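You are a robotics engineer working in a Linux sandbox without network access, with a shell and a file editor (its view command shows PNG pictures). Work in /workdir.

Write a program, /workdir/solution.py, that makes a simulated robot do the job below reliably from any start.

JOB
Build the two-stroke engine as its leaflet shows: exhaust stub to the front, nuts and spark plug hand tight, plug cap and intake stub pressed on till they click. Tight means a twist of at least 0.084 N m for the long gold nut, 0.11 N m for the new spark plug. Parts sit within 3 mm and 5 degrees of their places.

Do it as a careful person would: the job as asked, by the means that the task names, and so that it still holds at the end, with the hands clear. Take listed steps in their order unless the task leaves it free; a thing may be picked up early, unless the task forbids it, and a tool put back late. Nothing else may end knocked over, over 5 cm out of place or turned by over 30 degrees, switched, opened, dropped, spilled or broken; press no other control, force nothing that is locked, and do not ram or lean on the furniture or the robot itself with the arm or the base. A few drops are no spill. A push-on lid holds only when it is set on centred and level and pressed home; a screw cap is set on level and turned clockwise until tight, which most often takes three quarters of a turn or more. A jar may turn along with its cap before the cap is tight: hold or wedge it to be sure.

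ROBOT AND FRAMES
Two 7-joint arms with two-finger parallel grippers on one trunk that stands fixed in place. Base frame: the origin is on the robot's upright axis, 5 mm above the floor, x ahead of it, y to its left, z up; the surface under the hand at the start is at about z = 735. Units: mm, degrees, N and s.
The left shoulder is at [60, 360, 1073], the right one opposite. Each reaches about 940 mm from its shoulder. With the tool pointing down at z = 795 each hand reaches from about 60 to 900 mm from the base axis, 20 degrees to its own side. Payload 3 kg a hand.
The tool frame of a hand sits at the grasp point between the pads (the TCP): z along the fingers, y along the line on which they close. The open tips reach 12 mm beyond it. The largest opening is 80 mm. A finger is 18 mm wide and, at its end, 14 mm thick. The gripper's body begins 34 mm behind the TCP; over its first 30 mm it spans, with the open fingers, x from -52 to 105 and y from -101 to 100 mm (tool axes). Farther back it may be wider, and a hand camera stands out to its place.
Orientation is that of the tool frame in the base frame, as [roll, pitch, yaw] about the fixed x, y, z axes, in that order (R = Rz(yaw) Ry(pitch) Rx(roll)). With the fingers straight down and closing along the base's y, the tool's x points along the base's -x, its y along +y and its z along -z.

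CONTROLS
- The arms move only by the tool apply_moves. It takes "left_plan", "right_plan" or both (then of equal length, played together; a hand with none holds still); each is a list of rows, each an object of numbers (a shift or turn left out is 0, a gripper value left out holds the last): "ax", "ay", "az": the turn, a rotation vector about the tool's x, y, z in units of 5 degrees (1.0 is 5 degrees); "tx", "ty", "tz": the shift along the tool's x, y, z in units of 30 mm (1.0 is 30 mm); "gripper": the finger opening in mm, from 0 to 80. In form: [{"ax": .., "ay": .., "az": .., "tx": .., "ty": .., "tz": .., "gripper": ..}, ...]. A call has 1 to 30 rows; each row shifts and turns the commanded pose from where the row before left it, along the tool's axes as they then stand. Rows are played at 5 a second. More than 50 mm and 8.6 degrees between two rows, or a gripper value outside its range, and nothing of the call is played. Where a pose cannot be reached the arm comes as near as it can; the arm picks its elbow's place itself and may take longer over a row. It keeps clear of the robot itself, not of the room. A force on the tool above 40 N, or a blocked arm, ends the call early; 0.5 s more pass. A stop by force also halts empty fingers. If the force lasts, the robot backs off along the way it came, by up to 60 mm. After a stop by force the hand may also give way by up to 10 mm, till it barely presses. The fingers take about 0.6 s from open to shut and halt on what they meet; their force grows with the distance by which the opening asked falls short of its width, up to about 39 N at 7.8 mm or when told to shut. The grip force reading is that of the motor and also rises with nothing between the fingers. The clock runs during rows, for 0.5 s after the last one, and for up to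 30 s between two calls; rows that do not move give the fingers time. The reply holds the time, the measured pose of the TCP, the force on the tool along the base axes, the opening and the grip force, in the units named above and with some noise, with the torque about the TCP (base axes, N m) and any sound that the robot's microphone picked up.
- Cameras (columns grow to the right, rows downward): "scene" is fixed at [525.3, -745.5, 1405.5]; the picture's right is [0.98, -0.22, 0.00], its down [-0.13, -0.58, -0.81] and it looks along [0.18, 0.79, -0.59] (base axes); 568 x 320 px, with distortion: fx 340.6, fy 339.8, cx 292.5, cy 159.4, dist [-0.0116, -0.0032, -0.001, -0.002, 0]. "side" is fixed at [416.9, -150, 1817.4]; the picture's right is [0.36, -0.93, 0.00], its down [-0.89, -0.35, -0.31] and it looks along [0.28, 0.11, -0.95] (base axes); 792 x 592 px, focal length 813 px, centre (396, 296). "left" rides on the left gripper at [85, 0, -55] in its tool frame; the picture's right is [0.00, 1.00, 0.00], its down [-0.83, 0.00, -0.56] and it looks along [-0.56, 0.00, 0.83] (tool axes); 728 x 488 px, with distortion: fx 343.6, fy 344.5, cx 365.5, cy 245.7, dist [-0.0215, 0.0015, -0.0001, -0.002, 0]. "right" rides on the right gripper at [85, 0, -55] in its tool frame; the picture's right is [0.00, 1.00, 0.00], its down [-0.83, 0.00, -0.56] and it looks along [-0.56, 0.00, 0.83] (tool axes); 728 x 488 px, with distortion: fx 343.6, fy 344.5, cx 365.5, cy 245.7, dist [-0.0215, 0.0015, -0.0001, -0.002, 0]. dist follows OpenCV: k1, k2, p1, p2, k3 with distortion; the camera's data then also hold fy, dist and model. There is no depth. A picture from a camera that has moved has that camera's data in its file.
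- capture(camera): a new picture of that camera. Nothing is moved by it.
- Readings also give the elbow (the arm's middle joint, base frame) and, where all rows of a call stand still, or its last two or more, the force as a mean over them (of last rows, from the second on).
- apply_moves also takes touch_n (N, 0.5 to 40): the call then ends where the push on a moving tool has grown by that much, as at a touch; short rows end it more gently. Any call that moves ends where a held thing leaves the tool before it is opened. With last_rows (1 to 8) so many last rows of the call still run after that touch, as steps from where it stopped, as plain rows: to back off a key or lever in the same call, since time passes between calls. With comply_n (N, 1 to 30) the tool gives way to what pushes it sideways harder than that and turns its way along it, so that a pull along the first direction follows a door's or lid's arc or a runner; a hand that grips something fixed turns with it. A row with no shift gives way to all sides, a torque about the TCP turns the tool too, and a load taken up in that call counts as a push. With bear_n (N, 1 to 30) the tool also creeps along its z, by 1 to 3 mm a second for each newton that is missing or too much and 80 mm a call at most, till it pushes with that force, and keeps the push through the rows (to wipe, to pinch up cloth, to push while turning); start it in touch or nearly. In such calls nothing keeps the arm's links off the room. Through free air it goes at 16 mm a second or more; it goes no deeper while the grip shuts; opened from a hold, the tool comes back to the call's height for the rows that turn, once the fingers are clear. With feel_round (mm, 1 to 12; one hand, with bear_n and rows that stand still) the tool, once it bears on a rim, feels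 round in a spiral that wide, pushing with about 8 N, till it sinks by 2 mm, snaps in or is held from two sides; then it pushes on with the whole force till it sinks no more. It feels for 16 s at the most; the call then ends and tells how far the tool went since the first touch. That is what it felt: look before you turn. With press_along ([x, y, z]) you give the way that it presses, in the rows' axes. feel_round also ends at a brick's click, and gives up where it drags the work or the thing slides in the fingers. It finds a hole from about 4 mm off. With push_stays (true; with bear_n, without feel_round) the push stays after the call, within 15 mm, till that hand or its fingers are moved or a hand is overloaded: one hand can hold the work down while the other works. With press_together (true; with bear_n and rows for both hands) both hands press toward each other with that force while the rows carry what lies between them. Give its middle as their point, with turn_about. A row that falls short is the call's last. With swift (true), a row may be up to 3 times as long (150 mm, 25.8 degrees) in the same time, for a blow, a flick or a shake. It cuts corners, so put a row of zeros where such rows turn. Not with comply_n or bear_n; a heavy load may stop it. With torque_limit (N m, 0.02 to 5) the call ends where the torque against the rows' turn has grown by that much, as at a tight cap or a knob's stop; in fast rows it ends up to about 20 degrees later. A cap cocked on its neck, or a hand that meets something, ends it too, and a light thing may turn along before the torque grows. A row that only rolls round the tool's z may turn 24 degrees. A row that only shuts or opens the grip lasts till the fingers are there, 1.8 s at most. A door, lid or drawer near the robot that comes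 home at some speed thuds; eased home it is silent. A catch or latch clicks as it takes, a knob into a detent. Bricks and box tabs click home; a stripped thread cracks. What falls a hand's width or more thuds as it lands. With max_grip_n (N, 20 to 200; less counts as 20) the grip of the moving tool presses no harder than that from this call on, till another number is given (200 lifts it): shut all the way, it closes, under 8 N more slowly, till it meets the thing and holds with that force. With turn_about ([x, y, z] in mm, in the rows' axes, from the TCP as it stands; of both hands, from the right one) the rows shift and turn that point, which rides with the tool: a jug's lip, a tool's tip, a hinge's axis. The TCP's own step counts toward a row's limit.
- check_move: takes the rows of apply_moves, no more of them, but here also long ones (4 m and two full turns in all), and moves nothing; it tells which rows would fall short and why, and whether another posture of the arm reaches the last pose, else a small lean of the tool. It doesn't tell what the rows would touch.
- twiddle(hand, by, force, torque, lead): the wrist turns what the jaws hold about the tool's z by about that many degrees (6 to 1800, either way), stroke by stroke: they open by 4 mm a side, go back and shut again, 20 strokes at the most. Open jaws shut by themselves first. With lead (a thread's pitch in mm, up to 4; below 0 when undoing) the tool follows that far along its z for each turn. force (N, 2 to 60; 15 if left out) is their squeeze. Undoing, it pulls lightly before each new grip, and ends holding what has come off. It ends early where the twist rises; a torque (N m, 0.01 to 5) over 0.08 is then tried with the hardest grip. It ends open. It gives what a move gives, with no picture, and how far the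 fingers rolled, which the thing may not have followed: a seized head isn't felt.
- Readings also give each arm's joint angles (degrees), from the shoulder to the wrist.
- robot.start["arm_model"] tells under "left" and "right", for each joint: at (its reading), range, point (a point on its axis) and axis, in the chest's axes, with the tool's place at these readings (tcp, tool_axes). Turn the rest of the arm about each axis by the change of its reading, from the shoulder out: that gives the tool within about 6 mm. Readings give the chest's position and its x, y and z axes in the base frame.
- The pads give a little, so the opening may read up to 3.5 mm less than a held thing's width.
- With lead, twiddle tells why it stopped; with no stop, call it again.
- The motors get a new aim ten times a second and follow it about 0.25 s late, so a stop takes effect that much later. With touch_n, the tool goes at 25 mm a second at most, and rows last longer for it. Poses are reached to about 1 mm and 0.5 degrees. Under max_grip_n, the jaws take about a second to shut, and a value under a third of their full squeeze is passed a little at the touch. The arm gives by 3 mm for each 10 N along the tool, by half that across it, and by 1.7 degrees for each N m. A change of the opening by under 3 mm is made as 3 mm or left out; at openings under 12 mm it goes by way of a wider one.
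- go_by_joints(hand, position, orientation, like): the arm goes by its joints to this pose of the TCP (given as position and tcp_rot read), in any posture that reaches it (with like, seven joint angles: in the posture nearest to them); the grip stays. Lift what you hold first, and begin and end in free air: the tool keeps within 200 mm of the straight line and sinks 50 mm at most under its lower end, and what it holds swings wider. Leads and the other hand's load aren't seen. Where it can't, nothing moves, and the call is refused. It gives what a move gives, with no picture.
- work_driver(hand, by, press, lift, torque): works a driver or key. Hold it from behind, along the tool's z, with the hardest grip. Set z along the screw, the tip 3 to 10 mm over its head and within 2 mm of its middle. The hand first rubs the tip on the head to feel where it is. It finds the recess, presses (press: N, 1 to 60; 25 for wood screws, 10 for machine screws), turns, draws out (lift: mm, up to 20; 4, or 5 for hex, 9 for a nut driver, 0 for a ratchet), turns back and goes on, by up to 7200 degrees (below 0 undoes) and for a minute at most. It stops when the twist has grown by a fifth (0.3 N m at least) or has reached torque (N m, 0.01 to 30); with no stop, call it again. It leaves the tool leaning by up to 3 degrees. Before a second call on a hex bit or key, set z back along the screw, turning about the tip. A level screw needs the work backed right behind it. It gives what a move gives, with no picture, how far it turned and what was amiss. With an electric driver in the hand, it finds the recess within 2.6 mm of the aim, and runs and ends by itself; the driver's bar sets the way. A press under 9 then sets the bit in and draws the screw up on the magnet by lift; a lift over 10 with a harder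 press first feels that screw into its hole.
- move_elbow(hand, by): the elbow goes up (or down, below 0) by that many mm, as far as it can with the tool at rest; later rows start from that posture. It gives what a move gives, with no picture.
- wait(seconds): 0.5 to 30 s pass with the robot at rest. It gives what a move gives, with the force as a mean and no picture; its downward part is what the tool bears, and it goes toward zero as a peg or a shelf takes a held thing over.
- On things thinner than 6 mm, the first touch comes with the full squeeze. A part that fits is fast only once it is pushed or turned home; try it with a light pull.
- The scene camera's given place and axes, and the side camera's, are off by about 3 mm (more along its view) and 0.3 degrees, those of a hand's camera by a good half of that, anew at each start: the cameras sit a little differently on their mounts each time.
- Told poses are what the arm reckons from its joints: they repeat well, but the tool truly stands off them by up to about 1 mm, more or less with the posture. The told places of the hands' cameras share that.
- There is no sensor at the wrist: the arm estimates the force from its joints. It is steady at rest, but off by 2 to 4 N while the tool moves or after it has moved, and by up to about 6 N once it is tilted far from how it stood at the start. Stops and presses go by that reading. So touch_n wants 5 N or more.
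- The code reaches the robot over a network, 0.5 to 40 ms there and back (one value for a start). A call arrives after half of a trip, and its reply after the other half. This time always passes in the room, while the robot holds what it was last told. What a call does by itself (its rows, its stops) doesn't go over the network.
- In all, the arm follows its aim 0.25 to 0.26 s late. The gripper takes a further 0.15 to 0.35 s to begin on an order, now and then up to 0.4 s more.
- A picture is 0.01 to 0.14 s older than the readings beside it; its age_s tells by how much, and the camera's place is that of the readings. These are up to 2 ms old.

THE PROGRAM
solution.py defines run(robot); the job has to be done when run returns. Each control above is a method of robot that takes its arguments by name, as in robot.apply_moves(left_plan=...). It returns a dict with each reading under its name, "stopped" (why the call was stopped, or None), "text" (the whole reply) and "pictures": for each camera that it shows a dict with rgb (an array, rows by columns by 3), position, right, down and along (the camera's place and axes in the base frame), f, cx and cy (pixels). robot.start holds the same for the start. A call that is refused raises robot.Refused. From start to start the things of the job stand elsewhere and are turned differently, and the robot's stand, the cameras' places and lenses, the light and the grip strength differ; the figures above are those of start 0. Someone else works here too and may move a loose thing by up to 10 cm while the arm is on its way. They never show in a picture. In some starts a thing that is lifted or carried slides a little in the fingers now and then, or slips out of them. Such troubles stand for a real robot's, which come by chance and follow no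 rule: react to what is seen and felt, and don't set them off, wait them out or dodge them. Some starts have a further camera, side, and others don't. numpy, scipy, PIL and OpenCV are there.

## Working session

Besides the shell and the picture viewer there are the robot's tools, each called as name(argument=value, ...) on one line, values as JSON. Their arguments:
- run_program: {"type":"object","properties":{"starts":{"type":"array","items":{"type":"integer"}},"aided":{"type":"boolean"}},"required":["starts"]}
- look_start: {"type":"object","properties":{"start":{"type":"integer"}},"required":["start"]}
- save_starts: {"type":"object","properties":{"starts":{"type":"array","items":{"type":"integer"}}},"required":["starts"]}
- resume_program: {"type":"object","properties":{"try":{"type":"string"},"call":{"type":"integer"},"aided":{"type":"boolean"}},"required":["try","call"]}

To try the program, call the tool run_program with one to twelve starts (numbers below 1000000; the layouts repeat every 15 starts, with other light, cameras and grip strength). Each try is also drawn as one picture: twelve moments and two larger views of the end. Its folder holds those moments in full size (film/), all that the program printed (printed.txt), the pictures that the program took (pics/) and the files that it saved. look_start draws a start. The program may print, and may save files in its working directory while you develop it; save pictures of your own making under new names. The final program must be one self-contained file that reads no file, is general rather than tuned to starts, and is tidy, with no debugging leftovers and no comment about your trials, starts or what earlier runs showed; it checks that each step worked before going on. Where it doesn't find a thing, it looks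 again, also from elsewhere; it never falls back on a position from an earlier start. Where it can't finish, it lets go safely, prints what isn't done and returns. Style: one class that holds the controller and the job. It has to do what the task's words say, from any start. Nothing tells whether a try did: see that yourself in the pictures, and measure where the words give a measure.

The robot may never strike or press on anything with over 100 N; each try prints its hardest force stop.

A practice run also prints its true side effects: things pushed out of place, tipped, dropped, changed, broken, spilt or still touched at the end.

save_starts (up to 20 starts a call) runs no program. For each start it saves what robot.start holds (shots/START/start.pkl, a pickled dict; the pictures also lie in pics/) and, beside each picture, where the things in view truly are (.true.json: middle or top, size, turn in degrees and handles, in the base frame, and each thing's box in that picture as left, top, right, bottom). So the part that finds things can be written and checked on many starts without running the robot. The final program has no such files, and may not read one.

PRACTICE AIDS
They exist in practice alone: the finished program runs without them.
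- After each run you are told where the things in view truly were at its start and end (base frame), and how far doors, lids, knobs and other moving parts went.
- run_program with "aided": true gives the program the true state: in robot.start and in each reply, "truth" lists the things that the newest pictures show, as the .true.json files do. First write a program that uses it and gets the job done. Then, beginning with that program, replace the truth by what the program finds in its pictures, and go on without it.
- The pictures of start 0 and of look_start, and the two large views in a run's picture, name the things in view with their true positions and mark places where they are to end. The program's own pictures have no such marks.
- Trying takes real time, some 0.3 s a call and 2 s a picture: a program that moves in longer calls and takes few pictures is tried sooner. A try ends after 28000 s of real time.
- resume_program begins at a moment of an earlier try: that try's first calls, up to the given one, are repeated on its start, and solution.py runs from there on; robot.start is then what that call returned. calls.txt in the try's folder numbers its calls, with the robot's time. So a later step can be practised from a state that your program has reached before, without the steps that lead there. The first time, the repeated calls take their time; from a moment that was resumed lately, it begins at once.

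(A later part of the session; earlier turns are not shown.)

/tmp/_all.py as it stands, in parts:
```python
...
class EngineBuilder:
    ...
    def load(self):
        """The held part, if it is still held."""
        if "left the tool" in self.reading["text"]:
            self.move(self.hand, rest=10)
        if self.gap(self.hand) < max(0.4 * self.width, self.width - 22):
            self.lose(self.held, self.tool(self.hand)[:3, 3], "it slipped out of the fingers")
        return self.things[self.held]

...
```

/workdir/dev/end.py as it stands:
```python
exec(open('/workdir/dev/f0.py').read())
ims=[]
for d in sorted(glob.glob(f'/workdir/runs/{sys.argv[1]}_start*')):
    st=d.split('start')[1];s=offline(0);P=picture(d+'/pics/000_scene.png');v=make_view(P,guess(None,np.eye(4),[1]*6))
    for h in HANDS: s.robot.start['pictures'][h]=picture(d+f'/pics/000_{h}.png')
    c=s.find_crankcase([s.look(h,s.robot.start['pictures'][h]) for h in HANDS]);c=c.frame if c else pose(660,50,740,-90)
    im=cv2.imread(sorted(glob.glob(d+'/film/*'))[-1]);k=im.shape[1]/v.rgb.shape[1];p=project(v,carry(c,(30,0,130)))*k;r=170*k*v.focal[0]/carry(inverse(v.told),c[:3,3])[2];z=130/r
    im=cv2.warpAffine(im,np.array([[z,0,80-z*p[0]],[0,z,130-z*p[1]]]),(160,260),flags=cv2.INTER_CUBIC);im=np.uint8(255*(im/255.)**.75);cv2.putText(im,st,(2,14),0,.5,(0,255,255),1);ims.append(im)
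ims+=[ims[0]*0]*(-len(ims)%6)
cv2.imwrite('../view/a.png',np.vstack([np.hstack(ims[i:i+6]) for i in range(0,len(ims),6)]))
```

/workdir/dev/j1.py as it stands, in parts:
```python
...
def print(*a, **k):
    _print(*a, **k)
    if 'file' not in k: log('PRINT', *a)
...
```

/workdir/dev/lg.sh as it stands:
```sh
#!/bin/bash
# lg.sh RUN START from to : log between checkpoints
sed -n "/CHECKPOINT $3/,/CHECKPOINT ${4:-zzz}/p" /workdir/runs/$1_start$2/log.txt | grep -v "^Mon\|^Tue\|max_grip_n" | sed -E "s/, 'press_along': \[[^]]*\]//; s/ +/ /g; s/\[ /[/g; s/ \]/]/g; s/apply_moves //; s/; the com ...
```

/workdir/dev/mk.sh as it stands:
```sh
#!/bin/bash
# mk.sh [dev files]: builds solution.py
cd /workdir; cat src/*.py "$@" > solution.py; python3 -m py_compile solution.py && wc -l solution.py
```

```bash
cd /workdir; cp -r src old/src_050; W=170 dev/lg.sh 050 251 dowel | grep -v " joints \| hold " | head -50; ls runs/037_start212/*.pkl | tr '\n' ' '; echo "RESUME='/workdir/runs/037_start212/ck451.pkl';UPTO=11;ONLY=None" > dev/opt.py; dev/mk.sh dev/devmix.py dev/opt.py dev/j1.py; python - <<'E'
import pickle
T=pickle.load(open('/workdir/runs/037_start212/ck451.pkl','rb'));print(T.keys(),T['fitted'],T['missing'])
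E
```

```text
CHECKPOINT dowel 1 call 95 clock 225.6
PLAN dowel 1 None 34s
PLAN dowel 1 None 34s
 STROKE dowel 1 right c12.8 sw-12 [[-45.05 -20.39 13.55] r[31.23 -23.09 -51.49], [-43.99 88. 13.56] r[31.23 -23.09 -51.49]] 21s
 at [600.69 -478.11 756.64] yaw -39.67 tilt 0.01 score 0.77 n 721 
 STROKE dowel 1 right c13.2 sw-1 [[-42.41 -17.02 15.73] r[-74.37 -50.32 154.32], [-44.76 74.55 15.74] r[-74.37 -50.32 154.32]] 20s
 line_up ([310.98 -4.49 6.82] r[-0.01 -0.01 64.31], drop 0.0)
 lower True 8.0 [0.63 -0.13 -0.33] r[-0.05 -0.09 0.12]
 PUSHED #146 True
 LOSE #146 dowel 1 [697.78 -131.75 765.15] []
PRINT The dowel: it had to be pushed out of a tight place.
CHECKPOINT search call 146 clock 372.6
 spot #174 dowel 1 [773.13 -150.44 755.3] yaw 116.83 tilt 89.97 score 0.67 n 211
 spot #267 dowel 1 [357.15 -765.41 767.61] yaw 23.15 tilt 93.90 score 0.67 n 190
 TRUE []
PLAN dowel 1 right c44 det2 tilt 19 grip 71 w10.5 yaw -18 turn 109 span 717 open 23 CRAMPED swivel -16 72s
PLAN dowel 1 right c44 det2 tilt 18 grip 72 w10.5 yaw 159 turn -75 span 716 open 21 CRAMPED swivel -14 77s
 at [758.32 -146.61 755.14] yaw 70.23 tilt 90.03 score 0.66 n 419 turn err -0.6
 line_up ([-163.62 -120.44 5.3] r[79.45 -62.1 79.45], drop 0.0)
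 #303 right {touch_n: 6} p[593.5, 10.2, 766.0] F[3.1, -0.3, 3.0] gap 9.0/40.4 row 4: TOUCH
 lower True 8.0 [-0.14 0.15 0.26] r[-0.1 0.07 0.28]
PLAN dowel 1 right c11 det0 tilt 45 grip 45 w10.5 yaw -0 turn -5 span 544 open 20 1s
 at [600.73 13.17 755.12] yaw 178.77 tilt 90.00 score 0.53 n 289 turn err 5.3
 line_up ([28. 28.38 87.77] r[0. -0. 179.9], drop 35.8)
 #334 right {touch_n: 6} p[699.0, -220.4, 960.3] F[-2.2, 2.2, 4.5] gap 9.0/41.1 row 5: TOUCH
 #335 right {bear_n: 9, feel_round: 3} p[698.0, -221.7, 879.9] F[-0.8, 1.1, 4.1] gap 9.0/40.9 the right tool went since the first touch: [-0.5, 0.0, -66.9]
 lower True 101.0 [-1.2 0.89 27.92] r[-0.17 -0.49 0.55]
 guide #339 h 3.6 [27.77 27.76 91.08] r[-0.69 -0.02 0.] 0.68/74
 at [700.59 -211.37 837.32] yaw -73.98 tilt 0.00 score 0.68 n 74 turn err 2.6
 #354 right {bear_n: 12} p[702.8, -216.2, 857.9] F[-4.5, 1.5, 12.2] gap 9.5/40.8 
 worked []
CHECKPOINT dowel 2 call 357 clock 893.9
PLAN dowel 2 right c22 det1 tilt 16 grip 14 w10.5 yaw 143 turn -95 span 716 open 25 CRAMPED swivel 31 26s
 at [827.58 -193.92 749.58] yaw -39.02 tilt 0.00 score 0.82 n 424 turn err 0.5
 line_up ([-120. -135. 0.] r[0. -0. 133.98], drop 0.0)
 #389 right {touch_n: 6} p[576.3, -29.9, 769.3] F[0.8, -0.2, -0.6] gap 9.2/41.2 row 1: TOUCH
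 lower True 8.0 [1.1 0.04 -0.5] r[0.16 -0.02 0.24]
PLAN dowel 2 right c0 det0 tilt 0 grip 0 w10.5 yaw -135 turn -33 span 537 open 20 0s
 at [578.23 -28.14 749.48] yaw 45.00 tilt 0.00 score 0.85 n 315 
 line_up ([-28.31 -27.17 87.41] r[0. -0. 134.94], drop 61.1)
 lower True 101.0 [0.29 0.59 61.43] r[0.09 -0.01 0.24]
 guide #421 h 4.8 [-27.85 -28.09 92.29] r[0.93 0.9 0.] 0.76/92
 at [659.77 -143.5 837.33] yaw -73.98 tilt 0.00 score 0.76 n 92 turn err -0.2
 #436 left {bear_n: 12} p[658.4, -138.8, 858.4] F[2.0, 4.1, 12.8] gap 9.0/41.4 
 worked []
PRINT fitted 2
runs/037_start212/ck140.pkl runs/037_start212/ck186.pkl runs/037_start212/ck221.pkl runs/037_start212/ck257.pkl runs/037_start212/ck283.pkl runs/037_start212/ck310.pkl runs/037_start212/ck343.pkl runs/037_start212/ck374.pkl runs/037_start212/ck401.pkl runs/037_start212/ck432.pkl runs/037_start212/ck451.pkl runs/037_start212/ck62.pkl 2254 solution.py
dict_keys(['aim', 'things', 'fitted', 'missing', 'colours', 'stages', 'first_places', 'shunned', 'sounds', 'hand', 'held', 'width', 'bench', 'chance', 'mounts', 'camera_in_tool', 'models', 'shoulder', 'ncall', 'pic', 'dt', 'nsearch']) ['dowel 1', 'dowel 2', 'green', 'barrel', 'copper', 'head', 'washer 1', 'washer 2', 'washer 3', 'washer 4'] {'nut 1': array([588.9,  15.7, 915.9])}
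```

resume_program(try="037_start212", call=451)

```text
start 212: the program ran to its end; ended at 1283 s after 196 calls; force stops 0; side effects: none; picture: runs/051_start212/film.png
truly, at the start (base frame, mm): green base gasket middle [550.0, 398.0, 754.0], turned -78.0 degrees; copper head gasket middle [658.0, 421.0, 754.0], turned -78.0 degrees; finned cylinder barrel middle [543.0, 139.0, 768.0], turned 119.0 degrees; small finned head middle [680.0, 280.0, 750.0], turned -52.0 degrees; hollow dowel middle [752.0, -340.0, 745.0], turned -17.0 degrees; hollow dowel middle [776.0, 82.0, 745.0], turned -141.0 degrees; thick black washer middle [708.0, -104.0, 762.0], turned -74.0 degrees; thick black washer middle [722.0, -152.0, 762.0], turned -74.0 degrees; thick black washer middle [736.0, -200.0, 762.0], turned -74.0 degrees; thick black washer middle [749.0, -248.0, 762.0], turned -74.0 degrees; reed valve middle [509.0, -18.0, 754.0], turned -26.0 degrees; long gold nut middle [658.0, -118.0, 760.0], turned -74.0 degrees; long gold nut middle [672.0, -166.0, 760.0], turned -74.0 degrees; long gold nut middle [686.0, -214.0, 760.0], turned -74.0 degrees; long gold nut middle [699.0, -262.0, 760.0], turned -74.0 degrees; new spark plug middle [793.0, -183.0, 776.0], turned -74.0 degrees
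truly, at the end (base frame, mm): green base gasket middle [676.0, 84.0, 830.0], turned -76.0 degrees; copper head gasket middle [676.0, 84.0, 893.0], turned -76.0 degrees; finned cylinder barrel middle [667.0, 82.0, 862.0], turned -76.0 degrees; small finned head middle [677.0, 83.0, 907.0], turned -77.0 degrees; hollow dowel middle [643.0, 105.0, 832.0], turned 24.0 degrees; hollow dowel middle [710.0, 64.0, 833.0], turned 64.0 degrees; thick black washer middle [697.0, 118.0, 922.0], turned -65.0 degrees; thick black washer middle [656.0, 50.0, 922.0], turned -61.0 degrees; thick black washer middle [710.0, 63.0, 922.0], turned -46.0 degrees; thick black washer middle [643.0, 104.0, 922.0], turned -49.0 degrees; reed valve middle [509.0, -18.0, 754.0], turned -26.0 degrees; long gold nut middle [697.0, 118.0, 932.0], turned 108.0 degrees; long gold nut middle [672.0, -166.0, 760.0], turned -74.0 degrees; long gold nut middle [686.0, -214.0, 760.0], turned -74.0 degrees; long gold nut middle [699.0, -262.0, 760.0], turned -74.0 degrees; new spark plug middle [794.0, -183.0, 776.0], turned -74.0 degrees
The long gold nut: it had to be pushed out of a tight place.
The long gold nut: it had to be pushed out of a tight place.
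fitted 11
```

```bash
cd /workdir && W=150 dev/lg.sh 051 212 nut | grep -v " joints \| hold " | grep "PLAN\|STROKE\|spot\|leant\|PRINT\|TOUCH" | head -30; dev/mk.sh; awk 'length>120' solution.py; python - <<'E'
import ast,re,collections
s=open('/workdir/solution.py').read();t=ast.parse(s)
w=collections.Counter(re.findall(r'[A-Za-z_]\w*',s))
names=[n.name for n in ast.walk(t) if isinstance(n,(ast.FunctionDef,ast.ClassDef))]+[x.id for n in t.body if isinstance(n,ast.Assign) for x in ast.walk(n) if isinstance(x,ast.Name) and isinstance(x.ctx,ast.Store)]
print('unused',[n for n in names if w[n]<2])
for f in ast.walk(t):
    if isinstance(f,ast.FunctionDef):
        st={x.id for x in ast.walk(f) if isinstance(x,ast.Name) and isinstance(x.ctx,ast.Store)}|{a.arg for a in f.args.args};ld={x.id for x in ast.walk(f) if isinstance(x,ast.Name) and isinstance(x.ctx,ast.Load)}
        if st-ld-{'_','self'}: print(f.name,st-ld)
E
grep -n "open(\|pickle\|truth\|time\." solution.py; diff old/solution_045.py solution.py | grep -c '^[<>]'; diff old/solution_045.py solution.py | grep '^<' | cut -c1-150
```

```text
 spot #461 nut 1 [631.43 54.62 744.93] yaw 54.85 tilt 0.00 score 0.82 n 372
PLAN nut 1 None 20s
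PLAN nut 1 None 20s
 STROKE nut 1 right c9.2 sw3 [[-9.12 -45.08 15.86] r[47.8 53.91 -120.94], [46.72 -46.25 15.86] r[47.8 53.91 -120.94]] 20s
 STROKE nut 1 right c15.1 sw-40 [[-8.96 -45.31 15.82] r[47.37 55.99 -129.9], [75.2 -46.24 15.83] r[47.37 55.99 -129.9]] 19s
 #489 right {touch_n: 7} p[585.6, 79.2, 782.9] F[1.5, 1.6, 0.6] gap 10.2/41.3 row 7: TOUCH
 #504 right {touch_n: 6} p[794.8, -182.8, 799.1] F[-0.4, -1.4, -0.2] gap 10.2/41.2 row 3: TOUCH
PRINT The long gold nut: it had to be pushed out of a tight place.
 spot #516 nut 1 [631.05 55.09 745.24] yaw 55.30 tilt 0.00 score 0.77 n 505
PLAN nut 1 None 19s
PLAN nut 1 None 19s
 STROKE nut 1 right c15.0 sw-3 [[47.95 -53.89 16.21] r[49.22 51.6 -115.06], [-46.96 -38.45 16.21] r[49.22 51.6 -115.06]] 19s
 STROKE nut 1 right c10.1 sw-18 [[-9.06 -44.52 16.5] r[57.24 46.03 -109.81], [47.57 -47.56 16.51] r[57.24 46.03 -109.81]] 19s
PRINT The long gold nut: it had to be pushed out of a tight place.
 spot #564 nut 1 [642.66 15.88 745.14] yaw 57.75 tilt 0.00 score 0.80 n 509
PLAN nut 1 left c15 det1 tilt 51 grip 51 w13 yaw 19 turn -6 span 581 open 41 CRAMPED swivel 13 31s
 #600 left {touch_n: 6} p[467.3, 171.9, 755.5] F[0.4, -1.2, 3.3] gap 12.2/41.4 row 4: TOUCH
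PLAN nut 1 left c1 det0 tilt 12 grip 12 w13 yaw 120 turn 25 span 407 open 25 0s
 #629 left {touch_n: 6} p[697.1, 117.7, 946.8] F[-0.2, -0.5, 0.5] gap 12.5/41.0 row 6: TOUCH
PRINT fitted 11
2162 solution.py
unused ['run', '__init__']
171
< def terrain_of(things, bench):
<     """A function that gives the map of things on the bench for a margin."""
<      prism(rect(41, 39), 0, 8, DECK - 6, ""),
< WRIST = skin([prism(AXIS, 38, -76, 100), prism([(0, -17), (0, 17), (-108, 25), (-108, 20)], 20, -44, 44)], 14)
< NOTHING = Record(model=None, score=0.0)
<     """The lowest cost that an evolution strategy finds for a variation of a grip, and that variation."""
<     def ground_for(self, name):
<         return terrain_of(self.all_but(loose), self.bench)(0)
<         part, heights = kind_of(name), self.ground_for(name)
<             return np.abs(depth_in(heights, nearby, part.model.skin)).min() < 1.5 and on_known_edges < 0.6
<                 best, seen_in = (again, closer) if again.score > best.score else (best, seen_in)
<             best = max(best, self.spot(name, views, case - (50, 50), (400, 600)), key=lambda thing: thing.score)
<         strayed = norm(middle_of(best) - place) if best.model and place is not None else 0.0
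<         if best.score < np.interp(strayed, (300, 500), (FOUND - 0.05, SURE + 0.05)):
<         leaning = np.minimum(angle_between(tools[:, :3, 2], -UP), 14) * (tools[:, 2, 3] < self.bench + 16)
<         return cost + leaning * (part.grips is GASKET_GRIPS)
<     def plan(self, name, frame, goal=None, terrain=None, grips=None):
<         for grip, hand in product(sorted(grips or part.grips, key=cost_of), HANDS):
<         tools, aside, swivels = np.tile(np.eye(4), (len(trials), 1, 1)), trials[:, 4], trials[:, 6]
<         tools[:, :3, :3] = Rotation.from_euler("ZXY", trials[:, 2::-1] * [-1, 1, 1], degrees=True).as_matrix()
<         tools = frame @ grip.spot @ DOWN @ tools @ shifted(inverse(PAD_SPOT), -trials[:, 3:6])
<         room = np.min([clearance(link, points[::thinning]) - depth for link, points, depth in (
<             (tools, PALM, PALM_DEPTH), (tools, FLANGES[hand], ARM_DEPTH),
<             (arm.wrist, WRIST, ARM_DEPTH), (arm.forearm, FOREARM, ARM_DEPTH))], 0)
<         room = cv2.distanceTransform(np.uint8(self.terrain(but=name)(0) < self.bench + 1), cv2.DIST_L2, 3)
<         """Close the fingers on a part, note how it lies between them, and lift it."""
```

run_program(starts=[258,259,260,261,262,263,264,265,266,267])

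```text
start 258: the program ran to its end; ended at 2609 s after 1254 calls; force stops 0; side effects: none; picture: runs/052_start258/film.png
truly, at the start (base frame, mm): green base gasket middle [813.0, 275.0, 763.0], turned -98.0 degrees; copper head gasket middle [922.0, 260.0, 763.0], turned -98.0 degrees; finned cylinder barrel middle [524.0, 114.0, 777.0], turned 118.0 degrees; small finned head middle [764.0, 159.0, 759.0], turned -80.0 degrees; hollow dowel middle [751.0, -30.0, 753.0], turned 75.0 degrees; hollow dowel middle [537.0, -32.0, 753.0], turned 10.0 degrees; thick black washer middle [535.0, -197.0, 770.0], turned -97.0 degrees; thick black washer middle [530.0, -246.0, 770.0], turned -97.0 degrees; thick black washer middle [524.0, -296.0, 770.0], turned -97.0 degrees; thick black washer middle [518.0, -346.0, 770.0], turned -97.0 degrees; reed valve middle [829.0, -116.0, 762.0], turned -110.0 degrees; long gold nut middle [484.0, -190.0, 769.0], turned -96.0 degrees; long gold nut middle [478.0, -240.0, 769.0], turned -97.0 degrees; long gold nut middle [472.0, -290.0, 769.0], turned -97.0 degrees; long gold nut middle [466.0, -340.0, 769.0], turned -97.0 degrees; new spark plug middle [584.0, -303.0, 785.0], turned -97.0 degrees
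truly, at the end (base frame, mm): green base gasket middle [813.0, 275.0, 763.0], turned -98.0 degrees; copper head gasket middle [922.0, 260.0, 763.0], turned -98.0 degrees; finned cylinder barrel middle [524.0, 114.0, 777.0], turned 118.0 degrees; small finned head middle [764.0, 159.0, 759.0], turned -80.0 degrees; hollow dowel middle [524.0, -11.0, 751.0], turned 135.0 degrees; hollow dowel middle [688.0, -57.0, 840.0], turned 76.0 degrees; thick black washer middle [535.0, -197.0, 770.0], turned -97.0 degrees; thick black washer middle [530.0, -246.0, 770.0], turned -97.0 degrees; thick black washer middle [524.0, -296.0, 770.0], turned -97.0 degrees; thick black washer middle [518.0, -346.0, 770.0], turned -97.0 degrees; reed valve middle [468.0, -67.0, 757.0], turned -40.0 degrees; long gold nut middle [484.0, -190.0, 769.0], turned -96.0 degrees; long gold nut middle [478.0, -240.0, 769.0], turned -97.0 degrees; long gold nut middle [472.0, -290.0, 769.0], turned -97.0 degrees; long gold nut middle [466.0, -340.0, 769.0], turned -97.0 degrees; new spark plug middle [584.0, -303.0, 785.0], turned -97.0 degrees
The dowel: it had to be put aside.
The dowel: it could not be brought to its seat.
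The dowel: it could not be brought to its seat.
The dowel: it could not be brought to its seat.
The dowel: it could not be brought to its seat.
The dowel: it slipped out of the fingers.
The dowel: it could not be brought to its seat.
The dowel: it could not be brought to its seat.
The dowel: it could not be brought to its seat.
Stopped: it could not be brought to its seat. Not fitted: dowel 2, green, barrel, copper, head, washer 1, washer 2, washer 3, washer 4, nut 1, nut 2, nut 3, nut 4, plug, cap, reed, stub.

start 259: the program ran to its end; ended at 1882 s after 722 calls; force stops 0; side effects: none; picture: runs/052_start259/film.png
truly, at the start (base frame, mm): green base gasket middle [737.0, 361.0, 764.0], turned -92.0 degrees; copper head gasket middle [847.0, 357.0, 764.0], turned -92.0 degrees; finned cylinder barrel middle [441.0, 60.0, 778.0], turned -67.0 degrees; small finned head middle [751.0, 224.0, 760.0], turned 167.0 degrees; hollow dowel middle [598.0, -367.0, 755.0], turned -87.0 degrees; hollow dowel middle [778.0, -396.0, 755.0], turned 44.0 degrees; thick black washer middle [645.0, -150.0, 772.0], turned -106.0 degrees; thick black washer middle [631.0, -198.0, 772.0], turned -106.0 degrees; thick black washer middle [617.0, -246.0, 772.0], turned -106.0 degrees; thick black washer middle [604.0, -294.0, 772.0], turned -106.0 degrees; reed valve middle [781.0, -26.0, 764.0], turned 92.0 degrees; long gold nut middle [595.0, -135.0, 770.0], turned -106.0 degrees; long gold nut middle [581.0, -184.0, 770.0], turned -106.0 degrees; long gold nut middle [567.0, -232.0, 770.0], turned -106.0 degrees; long gold nut middle [554.0, -280.0, 770.0], turned -106.0 degrees; new spark plug middle [675.0, -262.0, 787.0], turned -106.0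 degrees
truly, at the end (base frame, mm): green base gasket middle [666.0, 52.0, 840.0], turned -102.0 degrees; copper head gasket middle [667.0, 52.0, 904.0], turned -101.0 degrees; finned cylinder barrel middle [657.0, 54.0, 872.0], turned -101.0 degrees; small finned head middle [666.0, 52.0, 917.0], turned -101.0 degrees; hollow dowel middle [688.0, 20.0, 842.0], turned -63.0 degrees; hollow dowel middle [644.0, 85.0, 842.0], turned 74.0 degrees; thick black washer middle [698.0, 74.0, 932.0], turned -98.0 degrees; thick black washer middle [634.0, 30.0, 932.0], turned -65.0 degrees; thick black washer middle [687.0, 19.0, 932.0], turned -95.0 degrees; thick black washer middle [644.0, 85.0, 932.0], turned -64.0 degrees; reed valve middle [651.0, -28.0, 810.0], turned 78.0 degrees; long gold nut middle [699.0, 74.0, 942.0], turned -82.0 degrees; long gold nut middle [633.0, 30.0, 942.0], turned -111.0 degrees; long gold nut middle [688.0, 19.0, 942.0], turned -134.0 degrees; long gold nut middle [644.0, 85.0, 942.0], turned -117.0 degrees; new spark plug middle [666.0, 52.0, 951.0], turned -63.0 degrees
The engine is built.

start 260: the program ran to its end; ended at 1803 s after 766 calls; force stops 0; side effects: none; picture: runs/052_start260/film.png
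truly, at the start (base frame, mm): green base gasket middle [630.0, 527.0, 764.0], turned -91.0 degrees; copper head gasket middle [740.0, 526.0, 764.0], turned -91.0 degrees; finned cylinder barrel middle [730.0, 396.0, 778.0], turned 89.0 degrees; small finned head middle [499.0, 226.0, 760.0], turned 70.0 degrees; hollow dowel middle [819.0, 152.0, 754.0], turned -17.0 degrees; hollow dowel middle [796.0, 194.0, 754.0], turned -142.0 degrees; thick black washer middle [637.0, -36.0, 771.0], turned -87.0 degrees; thick black washer middle [640.0, -86.0, 771.0], turned -87.0 degrees; thick black washer middle [643.0, -136.0, 771.0], turned -87.0 degrees; thick black washer middle [646.0, -186.0, 771.0], turned -87.0 degrees; reed valve middle [526.0, 97.0, 763.0], turned 128.0 degrees; long gold nut middle [585.0, -39.0, 770.0], turned -87.0 degrees; long gold nut middle [588.0, -89.0, 770.0], turned -87.0 degrees; long gold nut middle [591.0, -139.0, 770.0], turned -87.0 degrees; long gold nut middle [594.0, -189.0, 770.0], turned -87.0 degrees; new spark plug middle [703.0, -133.0, 786.0], turned -87.0 degrees
truly, at the end (base frame, mm): green base gasket middle [658.0, 188.0, 840.0], turned -86.0 degrees; copper head gasket middle [659.0, 188.0, 903.0], turned -86.0 degrees; finned cylinder barrel middle [649.0, 187.0, 871.0], turned -86.0 degrees; small finned head middle [658.0, 188.0, 917.0], turned 94.0 degrees; hollow dowel middle [688.0, 162.0, 842.0], turned -75.0 degrees; hollow dowel middle [629.0, 214.0, 842.0], turned 166.0 degrees; thick black washer middle [684.0, 218.0, 931.0], turned -72.0 degrees; thick black washer middle [632.0, 159.0, 931.0], turned -129.0 degrees; thick black washer middle [688.0, 162.0, 931.0], turned -109.0 degrees; thick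 black washer middle [628.0, 215.0, 931.0], turned -90.0 degrees; reed valve middle [665.0, 105.0, 809.0], turned 94.0 degrees; long gold nut middle [685.0, 218.0, 942.0], turned -68.0 degrees; long gold nut middle [632.0, 158.0, 942.0], turned -67.0 degrees; long gold nut middle [688.0, 162.0, 942.0], turned -77.0 degrees; long gold nut middle [629.0, 214.0, 942.0], turned -75.0 degrees; new spark plug middle [658.0, 188.0, 950.0], turned -79.0 degrees
The washer: it slipped out of the fingers.
The engine is built.

start 261: the program ran to its end; ended at 1613 s after 672 calls; force stops 0; side effects: none; picture: runs/052_start261/film.png
truly, at the start (base frame, mm): green base gasket middle [598.0, 447.0, 756.0], turned -81.0 degrees; copper head gasket middle [707.0, 464.0, 756.0], turned -81.0 degrees; finned cylinder barrel middle [753.0, 184.0, 770.0], turned 115.0 degrees; small finned head middle [614.0, 320.0, 752.0], turned -66.0 degrees; hollow dowel middle [636.0, -287.0, 747.0], turned 61.0 degrees; hollow dowel middle [524.0, 100.0, 747.0], turned 124.0 degrees; thick black washer middle [590.0, -43.0, 764.0], turned -85.0 degrees; thick black washer middle [594.0, -93.0, 764.0], turned -85.0 degrees; thick black washer middle [598.0, -143.0, 764.0], turned -85.0 degrees; thick black washer middle [602.0, -193.0, 764.0], turned -85.0 degrees; reed valve middle [821.0, -122.0, 756.0], turned -126.0 degrees; long gold nut middle [538.0, -47.0, 762.0], turned -85.0 degrees; long gold nut middle [542.0, -97.0, 762.0], turned -85.0 degrees; long gold nut middle [546.0, -147.0, 762.0], turned -85.0 degrees; long gold nut middle [551.0, -197.0, 762.0], turned -85.0 degrees; new spark plug middle [658.0, -138.0, 778.0], turned -85.0 degrees
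truly, at the end (base frame, mm): green base gasket middle [628.0, 147.0, 832.0], turned -80.0 degrees; copper head gasket middle [629.0, 147.0, 895.0], turned -80.0 degrees; finned cylinder barrel middle [619.0, 146.0, 864.0], turned -80.0 degrees; small finned head middle [629.0, 147.0, 909.0], turned -80.0 degrees; hollow dowel middle [596.0, 170.0, 834.0], turned 98.0 degrees; hollow dowel middle [661.0, 124.0, 834.0], turned 102.0 degrees; thick black washer middle [651.0, 180.0, 924.0], turned -49.0 degrees; thick black washer middle [605.0, 114.0, 924.0], turned -57.0 degrees; thick black washer middle [660.0, 124.0, 924.0], turned -80.0 degrees; thick black washer middle [596.0, 170.0, 924.0], turned -51.0 degrees; reed valve middle [642.0, 66.0, 802.0], turned -81.0 degrees; long gold nut middle [651.0, 179.0, 934.0], turned -38.0 degrees; long gold nut middle [605.0, 115.0, 934.0], turned -52.0 degrees; long gold nut middle [660.0, 124.0, 934.0], turned -60.0 degrees; long gold nut middle [596.0, 170.0, 934.0], turned -57.0 degrees; new spark plug middle [629.0, 147.0, 943.0], turned -43.0 degrees
The engine is built.

start 262: the program ran to its end; ended at 2079 s after 862 calls; force stops 0; side effects: none; picture: runs/052_start262/film.png
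truly, at the start (base frame, mm): green base gasket middle [566.0, 525.0, 763.0], turned -76.0 degrees; copper head gasket middle [673.0, 552.0, 763.0], turned -76.0 degrees; finned cylinder barrel middle [359.0, 296.0, 777.0], turned 155.0 degrees; small finned head middle [687.0, 384.0, 759.0], turned 69.0 degrees; hollow dowel middle [784.0, 168.0, 754.0], turned -154.0 degrees; hollow dowel middle [812.0, 97.0, 754.0], turned 101.0 degrees; thick black washer middle [628.0, 17.0, 771.0], turned -93.0 degrees; thick black washer middle [625.0, -33.0, 771.0], turned -93.0 degrees; thick black washer middle [623.0, -83.0, 771.0], turned -93.0 degrees; thick black washer middle [620.0, -133.0, 771.0], turned -93.0 degrees; reed valve middle [750.0, 275.0, 763.0], turned 17.0 degrees; long gold nut middle [576.0, 20.0, 769.0], turned -93.0 degrees; long gold nut middle [573.0, -30.0, 769.0], turned -93.0 degrees; long gold nut middle [571.0, -80.0, 769.0], turned -93.0 degrees; long gold nut middle [568.0, -130.0, 769.0], turned -93.0 degrees; new spark plug middle [682.0, -86.0, 785.0], turned -93.0 degrees
truly, at the end (base frame, mm): green base gasket middle [619.0, 208.0, 839.0], turned -76.0 degrees; copper head gasket middle [620.0, 208.0, 902.0], turned -168.0 degrees; finned cylinder barrel middle [610.0, 206.0, 871.0], turned -77.0 degrees; small finned head middle [619.0, 209.0, 916.0], turned 103.0 degrees; hollow dowel middle [586.0, 229.0, 841.0], turned -160.0 degrees; hollow dowel middle [653.0, 187.0, 842.0], turned 22.0 degrees; thick black washer middle [641.0, 241.0, 931.0], turned -63.0 degrees; thick black washer middle [598.0, 175.0, 931.0], turned -78.0 degrees; thick black washer middle [653.0, 187.0, 931.0], turned -78.0 degrees; thick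 black washer middle [586.0, 230.0, 931.0], turned -42.0 degrees; reed valve middle [638.0, 129.0, 809.0], turned 103.0 degrees; long gold nut middle [640.0, 242.0, 941.0], turned -58.0 degrees; long gold nut middle [598.0, 175.0, 941.0], turned -70.0 degrees; long gold nut middle [653.0, 187.0, 941.0], turned -81.0 degrees; long gold nut middle [586.0, 229.0, 941.0], turned -63.0 degrees; new spark plug middle [619.0, 209.0, 949.0], turned -72.0 degrees
The dowel: it slipped out of the fingers.
The green base gasket: it slipped out of the fingers.
The copper head gasket: it slipped out of the fingers.
The copper head gasket: the fingers did not close on it.
The copper head gasket: the hand could not get at it.
The copper head gasket: the hand could not get at it.
The engine is built.

start 263: the program ran to its end; ended at 1665 s after 681 calls; force stops 0; side effects: none; picture: runs/052_start263/film.png
truly, at the start (base frame, mm): green base gasket middle [520.0, 569.0, 753.0], turned -69.0 degrees; copper head gasket middle [623.0, 609.0, 753.0], turned -69.0 degrees; finned cylinder barrel middle [482.0, 413.0, 767.0], turned -5.0 degrees; small finned head middle [635.0, 455.0, 749.0], turned -86.0 degrees; hollow dowel middle [829.0, 212.0, 744.0], turned -89.0 degrees; hollow dowel middle [504.0, 241.0, 744.0], turned 112.0 degrees; thick black washer middle [680.0, 78.0, 761.0], turned -73.0 degrees; thick black washer middle [694.0, 30.0, 761.0], turned -73.0 degrees; thick black washer middle [709.0, -18.0, 761.0], turned -73.0 degrees; thick black washer middle [724.0, -65.0, 761.0], turned -73.0 degrees; reed valve middle [538.0, -4.0, 753.0], turned -79.0 degrees; long gold nut middle [630.0, 63.0, 759.0], turned -73.0 degrees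; long gold nut middle [645.0, 15.0, 759.0], turned -73.0 degrees; long gold nut middle [659.0, -33.0, 759.0], turned -73.0 degrees; long gold nut middle [674.0, -81.0, 759.0], turned -73.0 degrees; new spark plug middle [766.0, 0.0, 776.0], turned -73.0 degrees
truly, at the end (base frame, mm): green base gasket middle [644.0, 268.0, 829.0], turned -77.0 degrees; copper head gasket middle [643.0, 268.0, 893.0], turned -77.0 degrees; finned cylinder barrel middle [634.0, 265.0, 861.0], turned -77.0 degrees; small finned head middle [643.0, 268.0, 906.0], turned 103.0 degrees; hollow dowel middle [610.0, 288.0, 831.0], turned -106.0 degrees; thick black washer middle [663.0, 302.0, 921.0], turned -62.0 degrees; thick black washer middle [622.0, 234.0, 921.0], turned -47.0 degrees; thick black washer middle [677.0, 246.0, 921.0], turned -62.0 degrees; thick black washer middle [608.0, 288.0, 921.0], turned -85.0 degrees; reed valve middle [662.0, 187.0, 799.0], turned -76.0 degrees; long gold nut middle [664.0, 301.0, 931.0], turned -60.0 degrees; long gold nut middle [622.0, 234.0, 931.0], turned -58.0 degrees; long gold nut middle [677.0, 247.0, 931.0], turned -68.0 degrees; long gold nut middle [609.0, 288.0, 931.0], turned -65.0 degrees; new spark plug middle [643.0, 268.0, 940.0], turned -43.0 degrees; red plug cap middle [643.0, 268.0, 965.0], turned -73.0 degrees
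The head: it slipped out of the fingers.
The engine is built.

start 264: the program ran to its end; ended at 1753 s after 712 calls; force stops 0; side effects: none; picture: runs/052_start264/film.png
truly, at the start (base frame, mm): green base gasket middle [598.0, 283.0, 763.0], turned -71.0 degrees; copper head gasket middle [702.0, 318.0, 763.0], turned -72.0 degrees; finned cylinder barrel middle [784.0, 69.0, 777.0], turned -136.0 degrees; small finned head middle [521.0, 125.0, 759.0], turned 34.0 degrees; hollow dowel middle [534.0, -112.0, 754.0], turned 146.0 degrees; hollow dowel middle [541.0, -141.0, 754.0], turned 152.0 degrees; thick black washer middle [672.0, -192.0, 771.0], turned -81.0 degrees; thick black washer middle [680.0, -241.0, 771.0], turned -81.0 degrees; thick black washer middle [688.0, -290.0, 771.0], turned -81.0 degrees; thick black washer middle [697.0, -340.0, 771.0], turned -81.0 degrees; reed valve middle [556.0, -57.0, 763.0], turned 71.0 degrees; long gold nut middle [621.0, -200.0, 769.0], turned -80.0 degrees; long gold nut middle [629.0, -249.0, 769.0], turned -81.0 degrees; long gold nut middle [637.0, -299.0, 769.0], turned -81.0 degrees; long gold nut middle [645.0, -348.0, 769.0], turned -81.0 degrees; new spark plug middle [747.0, -280.0, 786.0], turned -81.0 degrees
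truly, at the end (base frame, mm): green base gasket middle [670.0, -2.0, 839.0], turned -88.0 degrees; copper head gasket middle [670.0, -3.0, 902.0], turned -88.0 degrees; finned cylinder barrel middle [660.0, -2.0, 871.0], turned -88.0 degrees; small finned head middle [670.0, -3.0, 916.0], turned 92.0 degrees; hollow dowel middle [641.0, 25.0, 841.0], turned 177.0 degrees; hollow dowel middle [699.0, -29.0, 841.0], turned 127.0 degrees; thick black washer middle [697.0, 27.0, 931.0], turned -64.0 degrees; thick black washer middle [642.0, -31.0, 931.0], turned -82.0 degrees; thick black washer middle [699.0, -29.0, 931.0], turned -58.0 degrees; thick black washer middle [641.0, 24.0, 931.0], turned -44.0 degrees; reed valve middle [672.0, -85.0, 809.0], turned -86.0 degrees; long gold nut middle [697.0, 27.0, 941.0], turned -53.0 degrees; long gold nut middle [642.0, -31.0, 941.0], turned -53.0 degrees; long gold nut middle [698.0, -29.0, 941.0], turned -76.0 degrees; long gold nut middle [641.0, 25.0, 941.0], turned -56.0 degrees; new spark plug middle [670.0, -3.0, 950.0], turned -30.0 degrees
The engine is built.

start 265: the program ran to its end; ended at 1986 s after 827 calls; force stops 0; side effects: none; picture: runs/052_start265/film.png
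truly, at the start (base frame, mm): green base gasket middle [580.0, 348.0, 758.0], turned -82.0 degrees; copper head gasket middle [689.0, 363.0, 758.0], turned -82.0 degrees; finned cylinder barrel middle [553.0, 180.0, 772.0], turned -44.0 degrees; small finned head middle [715.0, 216.0, 754.0], turned 122.0 degrees; hollow dowel middle [788.0, 66.0, 749.0], turned 26.0 degrees; hollow dowel middle [851.0, 38.0, 749.0], turned -85.0 degrees; thick black washer middle [770.0, -179.0, 766.0], turned -83.0 degrees; thick black washer middle [776.0, -229.0, 766.0], turned -83.0 degrees; thick black washer middle [782.0, -278.0, 766.0], turned -83.0 degrees; thick black washer middle [789.0, -328.0, 766.0], turned -83.0 degrees; reed valve middle [868.0, -22.0, 758.0], turned -165.0 degrees; long gold nut middle [718.0, -186.0, 764.0], turned -83.0 degrees; long gold nut middle [725.0, -235.0, 764.0], turned -83.0 degrees; long gold nut middle [731.0, -285.0, 764.0], turned -83.0 degrees; long gold nut middle [737.0, -334.0, 764.0], turned -83.0 degrees; new spark plug middle [842.0, -271.0, 781.0], turned -83.0 degrees
truly, at the end (base frame, mm): green base gasket middle [705.0, 35.0, 834.0], turned -77.0 degrees; copper head gasket middle [704.0, 35.0, 897.0], turned -78.0 degrees; finned cylinder barrel middle [695.0, 32.0, 866.0], turned -78.0 degrees; small finned head middle [705.0, 34.0, 911.0], turned 102.0 degrees; hollow dowel middle [738.0, 13.0, 837.0], turned -161.0 degrees; hollow dowel middle [671.0, 56.0, 836.0], turned 95.0 degrees; thick black washer middle [726.0, 68.0, 926.0], turned -149.0 degrees; thick black washer middle [683.0, 1.0, 926.0], turned -69.0 degrees; thick black washer middle [737.0, 12.0, 926.0], turned -63.0 degrees; thick black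 washer middle [671.0, 56.0, 926.0], turned -50.0 degrees; reed valve middle [722.0, -46.0, 804.0], turned -78.0 degrees; long gold nut middle [726.0, 68.0, 936.0], turned -118.0 degrees; long gold nut middle [683.0, 1.0, 936.0], turned -59.0 degrees; long gold nut middle [737.0, 13.0, 936.0], turned -85.0 degrees; long gold nut middle [671.0, 56.0, 936.0], turned -66.0 degrees; new spark plug middle [705.0, 34.0, 945.0], turned -40.0 degrees
The dowel: no hand can get at it.
The washer: it slipped out of the fingers.
The engine is built.

start 266: the program ran to its end; ended at 1770 s after 741 calls; force stops 0; side effects: none; picture: runs/052_start266/film.png
truly, at the start (base frame, mm): green base gasket middle [737.0, 140.0, 753.0], turned -102.0 degrees; copper head gasket middle [845.0, 117.0, 753.0], turned -102.0 degrees; finned cylinder barrel middle [509.0, -202.0, 767.0], turned -42.0 degrees; small finned head middle [796.0, -7.0, 749.0], turned 93.0 degrees; hollow dowel middle [827.0, -193.0, 743.0], turned -73.0 degrees; hollow dowel middle [712.0, -135.0, 751.0], turned 88.0 degrees; thick black washer middle [558.0, -369.0, 760.0], turned -100.0 degrees; thick black washer middle [550.0, -419.0, 760.0], turned -100.0 degrees; thick black washer middle [541.0, -468.0, 760.0], turned -100.0 degrees; thick black washer middle [532.0, -517.0, 760.0], turned -100.0 degrees; reed valve middle [773.0, -463.0, 752.0], turned -90.0 degrees; long gold nut middle [507.0, -360.0, 759.0], turned -100.0 degrees; long gold nut middle [499.0, -409.0, 759.0], turned -100.0 degrees; long gold nut middle [490.0, -459.0, 759.0], turned -100.0 degrees; long gold nut middle [481.0, -508.0, 759.0], turned -100.0 degrees; new spark plug middle [600.0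, -478.0, 775.0], turned -100.0 degrees
truly, at the end (base frame, mm): green base gasket middle [680.0, -177.0, 829.0], turned -104.0 degrees; copper head gasket middle [681.0, -178.0, 892.0], turned -104.0 degrees; finned cylinder barrel middle [671.0, -175.0, 860.0], turned -105.0 degrees; small finned head middle [681.0, -177.0, 906.0], turned 76.0 degrees; hollow dowel middle [660.0, -144.0, 830.0], turned 39.0 degrees; thick black washer middle [715.0, -156.0, 920.0], turned -74.0 degrees; thick black washer middle [647.0, -197.0, 920.0], turned -76.0 degrees; thick black washer middle [701.0, -211.0, 920.0], turned -74.0 degrees; thick black washer middle [661.0, -143.0, 920.0], turned -60.0 degrees; reed valve middle [661.0, -257.0, 798.0], turned -104.0 degrees; long gold nut middle [714.0, -157.0, 931.0], turned -55.0 degrees; long gold nut middle [647.0, -198.0, 931.0], turned -71.0 degrees; long gold nut middle [701.0, -211.0, 931.0], turned -93.0 degrees; long gold nut middle [660.0, -143.0, 931.0], turned -75.0 degrees; new spark plug middle [681.0, -177.0, 939.0], turned -52.0 degrees; red plug cap middle [681.0, -177.0, 964.0], turned -67.0 degrees
The engine is built.

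start 267: the program ran to its end; ended at 1785 s after 768 calls; force stops 0; side effects: none; picture: runs/052_start267/film.png
truly, at the start (base frame, mm): green base gasket middle [650.0, 439.0, 759.0], turned -95.0 degrees; copper head gasket middle [759.0, 430.0, 759.0], turned -95.0 degrees; finned cylinder barrel middle [415.0, 98.0, 773.0], turned 3.0 degrees; small finned head middle [680.0, 297.0, 755.0], turned -49.0 degrees; hollow dowel middle [766.0, 14.0, 749.0], turned 30.0 degrees; hollow dowel middle [752.0, -24.0, 749.0], turned 149.0 degrees; thick black washer middle [517.0, -77.0, 766.0], turned -87.0 degrees; thick black washer middle [520.0, -127.0, 766.0], turned -87.0 degrees; thick black washer middle [523.0, -176.0, 766.0], turned -87.0 degrees; thick black washer middle [526.0, -226.0, 766.0], turned -87.0 degrees; reed valve middle [727.0, 157.0, 758.0], turned -169.0 degrees; long gold nut middle [466.0, -79.0, 765.0], turned -87.0 degrees; long gold nut middle [468.0, -129.0, 765.0], turned -87.0 degrees; long gold nut middle [471.0, -179.0, 765.0], turned -87.0 degrees; long gold nut middle [474.0, -229.0, 765.0], turned -87.0 degrees; new spark plug middle [583.0, -173.0, 781.0], turned -87.0 degrees
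truly, at the end (base frame, mm): green base gasket middle [605.0, 111.0, 835.0], turned -91.0 degrees; copper head gasket middle [604.0, 111.0, 898.0], turned -91.0 degrees; finned cylinder barrel middle [595.0, 111.0, 866.0], turned -91.0 degrees; small finned head middle [604.0, 110.0, 912.0], turned -91.0 degrees; hollow dowel middle [576.0, 139.0, 837.0], turned 106.0 degrees; hollow dowel middle [631.0, 83.0, 837.0], turned 163.0 degrees; thick black washer middle [632.0, 139.0, 926.0], turned -48.0 degrees; thick black washer middle [576.0, 84.0, 926.0], turned -59.0 degrees; thick black washer middle [631.0, 83.0, 926.0], turned -61.0 degrees; thick black washer middle [576.0, 139.0, 926.0], turned -47.0 degrees; reed valve middle [602.0, 28.0, 804.0], turned 89.0 degrees; long gold nut middle [632.0, 139.0, 937.0], turned -74.0 degrees; long gold nut middle [575.0, 84.0, 937.0], turned -72.0 degrees; long gold nut middle [631.0, 83.0, 937.0], turned -81.0 degrees; long gold nut middle [576.0, 140.0, 937.0], turned -79.0 degrees; new spark plug middle [604.0, 110.0, 945.0], turned -67.0 degrees
The copper head gasket: it slipped out of the fingers.
The copper head gasket: it was no longer at its place.
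The head: it slipped out of the fingers.
The engine is built.
```

```bash
cd /workdir && export OMP_NUM_THREADS=1; (cd dev; python end.py 052); cat dev/r.py | head -40; cat dev/v1.py
```

```text
def spin(s,n,lead,open_,lim):
    h=s.h
    s.set_gap(h,open_)
    turn=s.posture(h,s.tool(h))[1];back=60*int((155-turn)/60);log('turn',turn,back,s.reading[h+'_joint angles'])
    def roll(a,l): k=int(np.ceil(abs(a)/23.5));return [dict(az=a/k/5,tz=l*a/360/k/30)]*k
    if back: s.call('apply_moves',**{h+'_plan':roll(-back,0)})
    st=60*int((turn+back+158)/60)
    for i in range(n):
        r=s.call('apply_moves',**{h+'_plan':[dict(gripper=0)]+roll(st,lead)+[dict(gripper=open_)]+roll(-st,0)},torque_limit=lim)
        log(st,r['clock'],r[h+'_moment'],r[h+'_joint angles'])
        if r['stopped']: break
    s.aim[h]=s.tool(h);s.look(h);log(time.ctime())
def run(robot):
    s=X(robot);s.load('/workdir/runs/010_start0/ck258.pkl');log(time.ctime())
    s.tw(by=1080,lead=1.0,force=15,torque=0.1);s.look(s.h);log(s.tr('nut')[1],time.ctime())
    for tq in (.2,.35,.7): s.tw(by=60,lead=1.0,force=15,torque=tq);s.look(s.h);log(s.tr('nut')[1])
    s.release()
    s.pick('w3');s.thread();s.release()
    s.pick('n3');s.hover();s.down(185);log(time.ctime());spin(s,7,1,22,.25);log(s.tr('nut'))
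    s.tw(by=1080,lead=1.0,force=15,torque=0.2);s.look(s.h);log(s.tr('nut'),time.ctime());s.release()
    s.pick('plug');s.hover();s.down(170);s.inhand();s.move(s.h,rest=1);s.save('plug down');log(s.tr('plug'),time.ctime())
    for i in range(3):
        s.tw(by=1080,lead=1.25,force=15,torque=0.2);s.look(s.h);log(s.tr('plug'),time.ctime())
        if s.reading['stopped']: break
    s.release()
    s.pick('cap');s.hover();s.down(200);s.inhand();s.move(s.h,rest=1);s.save('cap');log(s.tr('cap'))
    for n in range(6):
        s.move(s.h,raised(s.aim[s.h],-2),speed=5,rest=2);log(s.force(s.h),fs(s.where()))
    s.inhand();s.release();log(time.ctime())
# end check of a clean run: cap and stub measured in the last hand pictures; args: RUN then START:x,y,z(green middle),yaw
exec(open('/workdir/dev/f0.py').read())
ims=[]
for a in sys.argv[2:]:
    st,r=a.split(':');x,y,z,yaw=map(float,r.split(','));d=f'/workdir/runs/{sys.argv[1]}_start{st}/pics/'
    M={};files=[f for f in sorted(glob.glob(d+'*.png'),key=lambda f:int(os.path.basename(f).split('_')[0])) if 'left' in f or 'right' in f]
    c=guess(CRANKCASE,pose(x,y,z-92,yaw),[10,10,10,.003,.003,5]);V0=[loadview(f,M) for f in files[:16]]
    fit([c],V0,(12,7,4,3,2),list(M.values()));case=c.frame
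    V=[loadview(f,M,34) for f in files[-50:]]
    out=[]
    for name,seat in (('cap',case@pose(0,0,DECK+64.5+19-5.1+37)),('stub',case@pose(*POCKET,INTAKE-24+28.2))):
        part=kind_of(name);best=None
        for v in V[::-1]:
            o=v.tool[:3,3]-carry(seat,part.model.middle)
            if norm(o[:2])>25 or not 25<o[2]<140: continue
            F=[guess(part.model,raised(seat,h),[1,1,3,1,1,.01],(name,)) for h in range(-4,10,2)]
            for t in F: fit([t],[v],(6,4,3,2))
            best=max(F,key=lambda t:t.score),v;break
        if not best: out.append(name+' no picture');continue
        t,v=best;o=inverse(seat)@t.frame
        out.append(f'{name} {os.path.basename(v.path)} off {o[:3,3]} tilt {tilt_of(o):.1f} {t.score:.2f}')
        ims.append(around(v,carry(seat,part.model.middle),55,200,st))
    print(st,' | '.join(out))
montage('a',ims,6)
```

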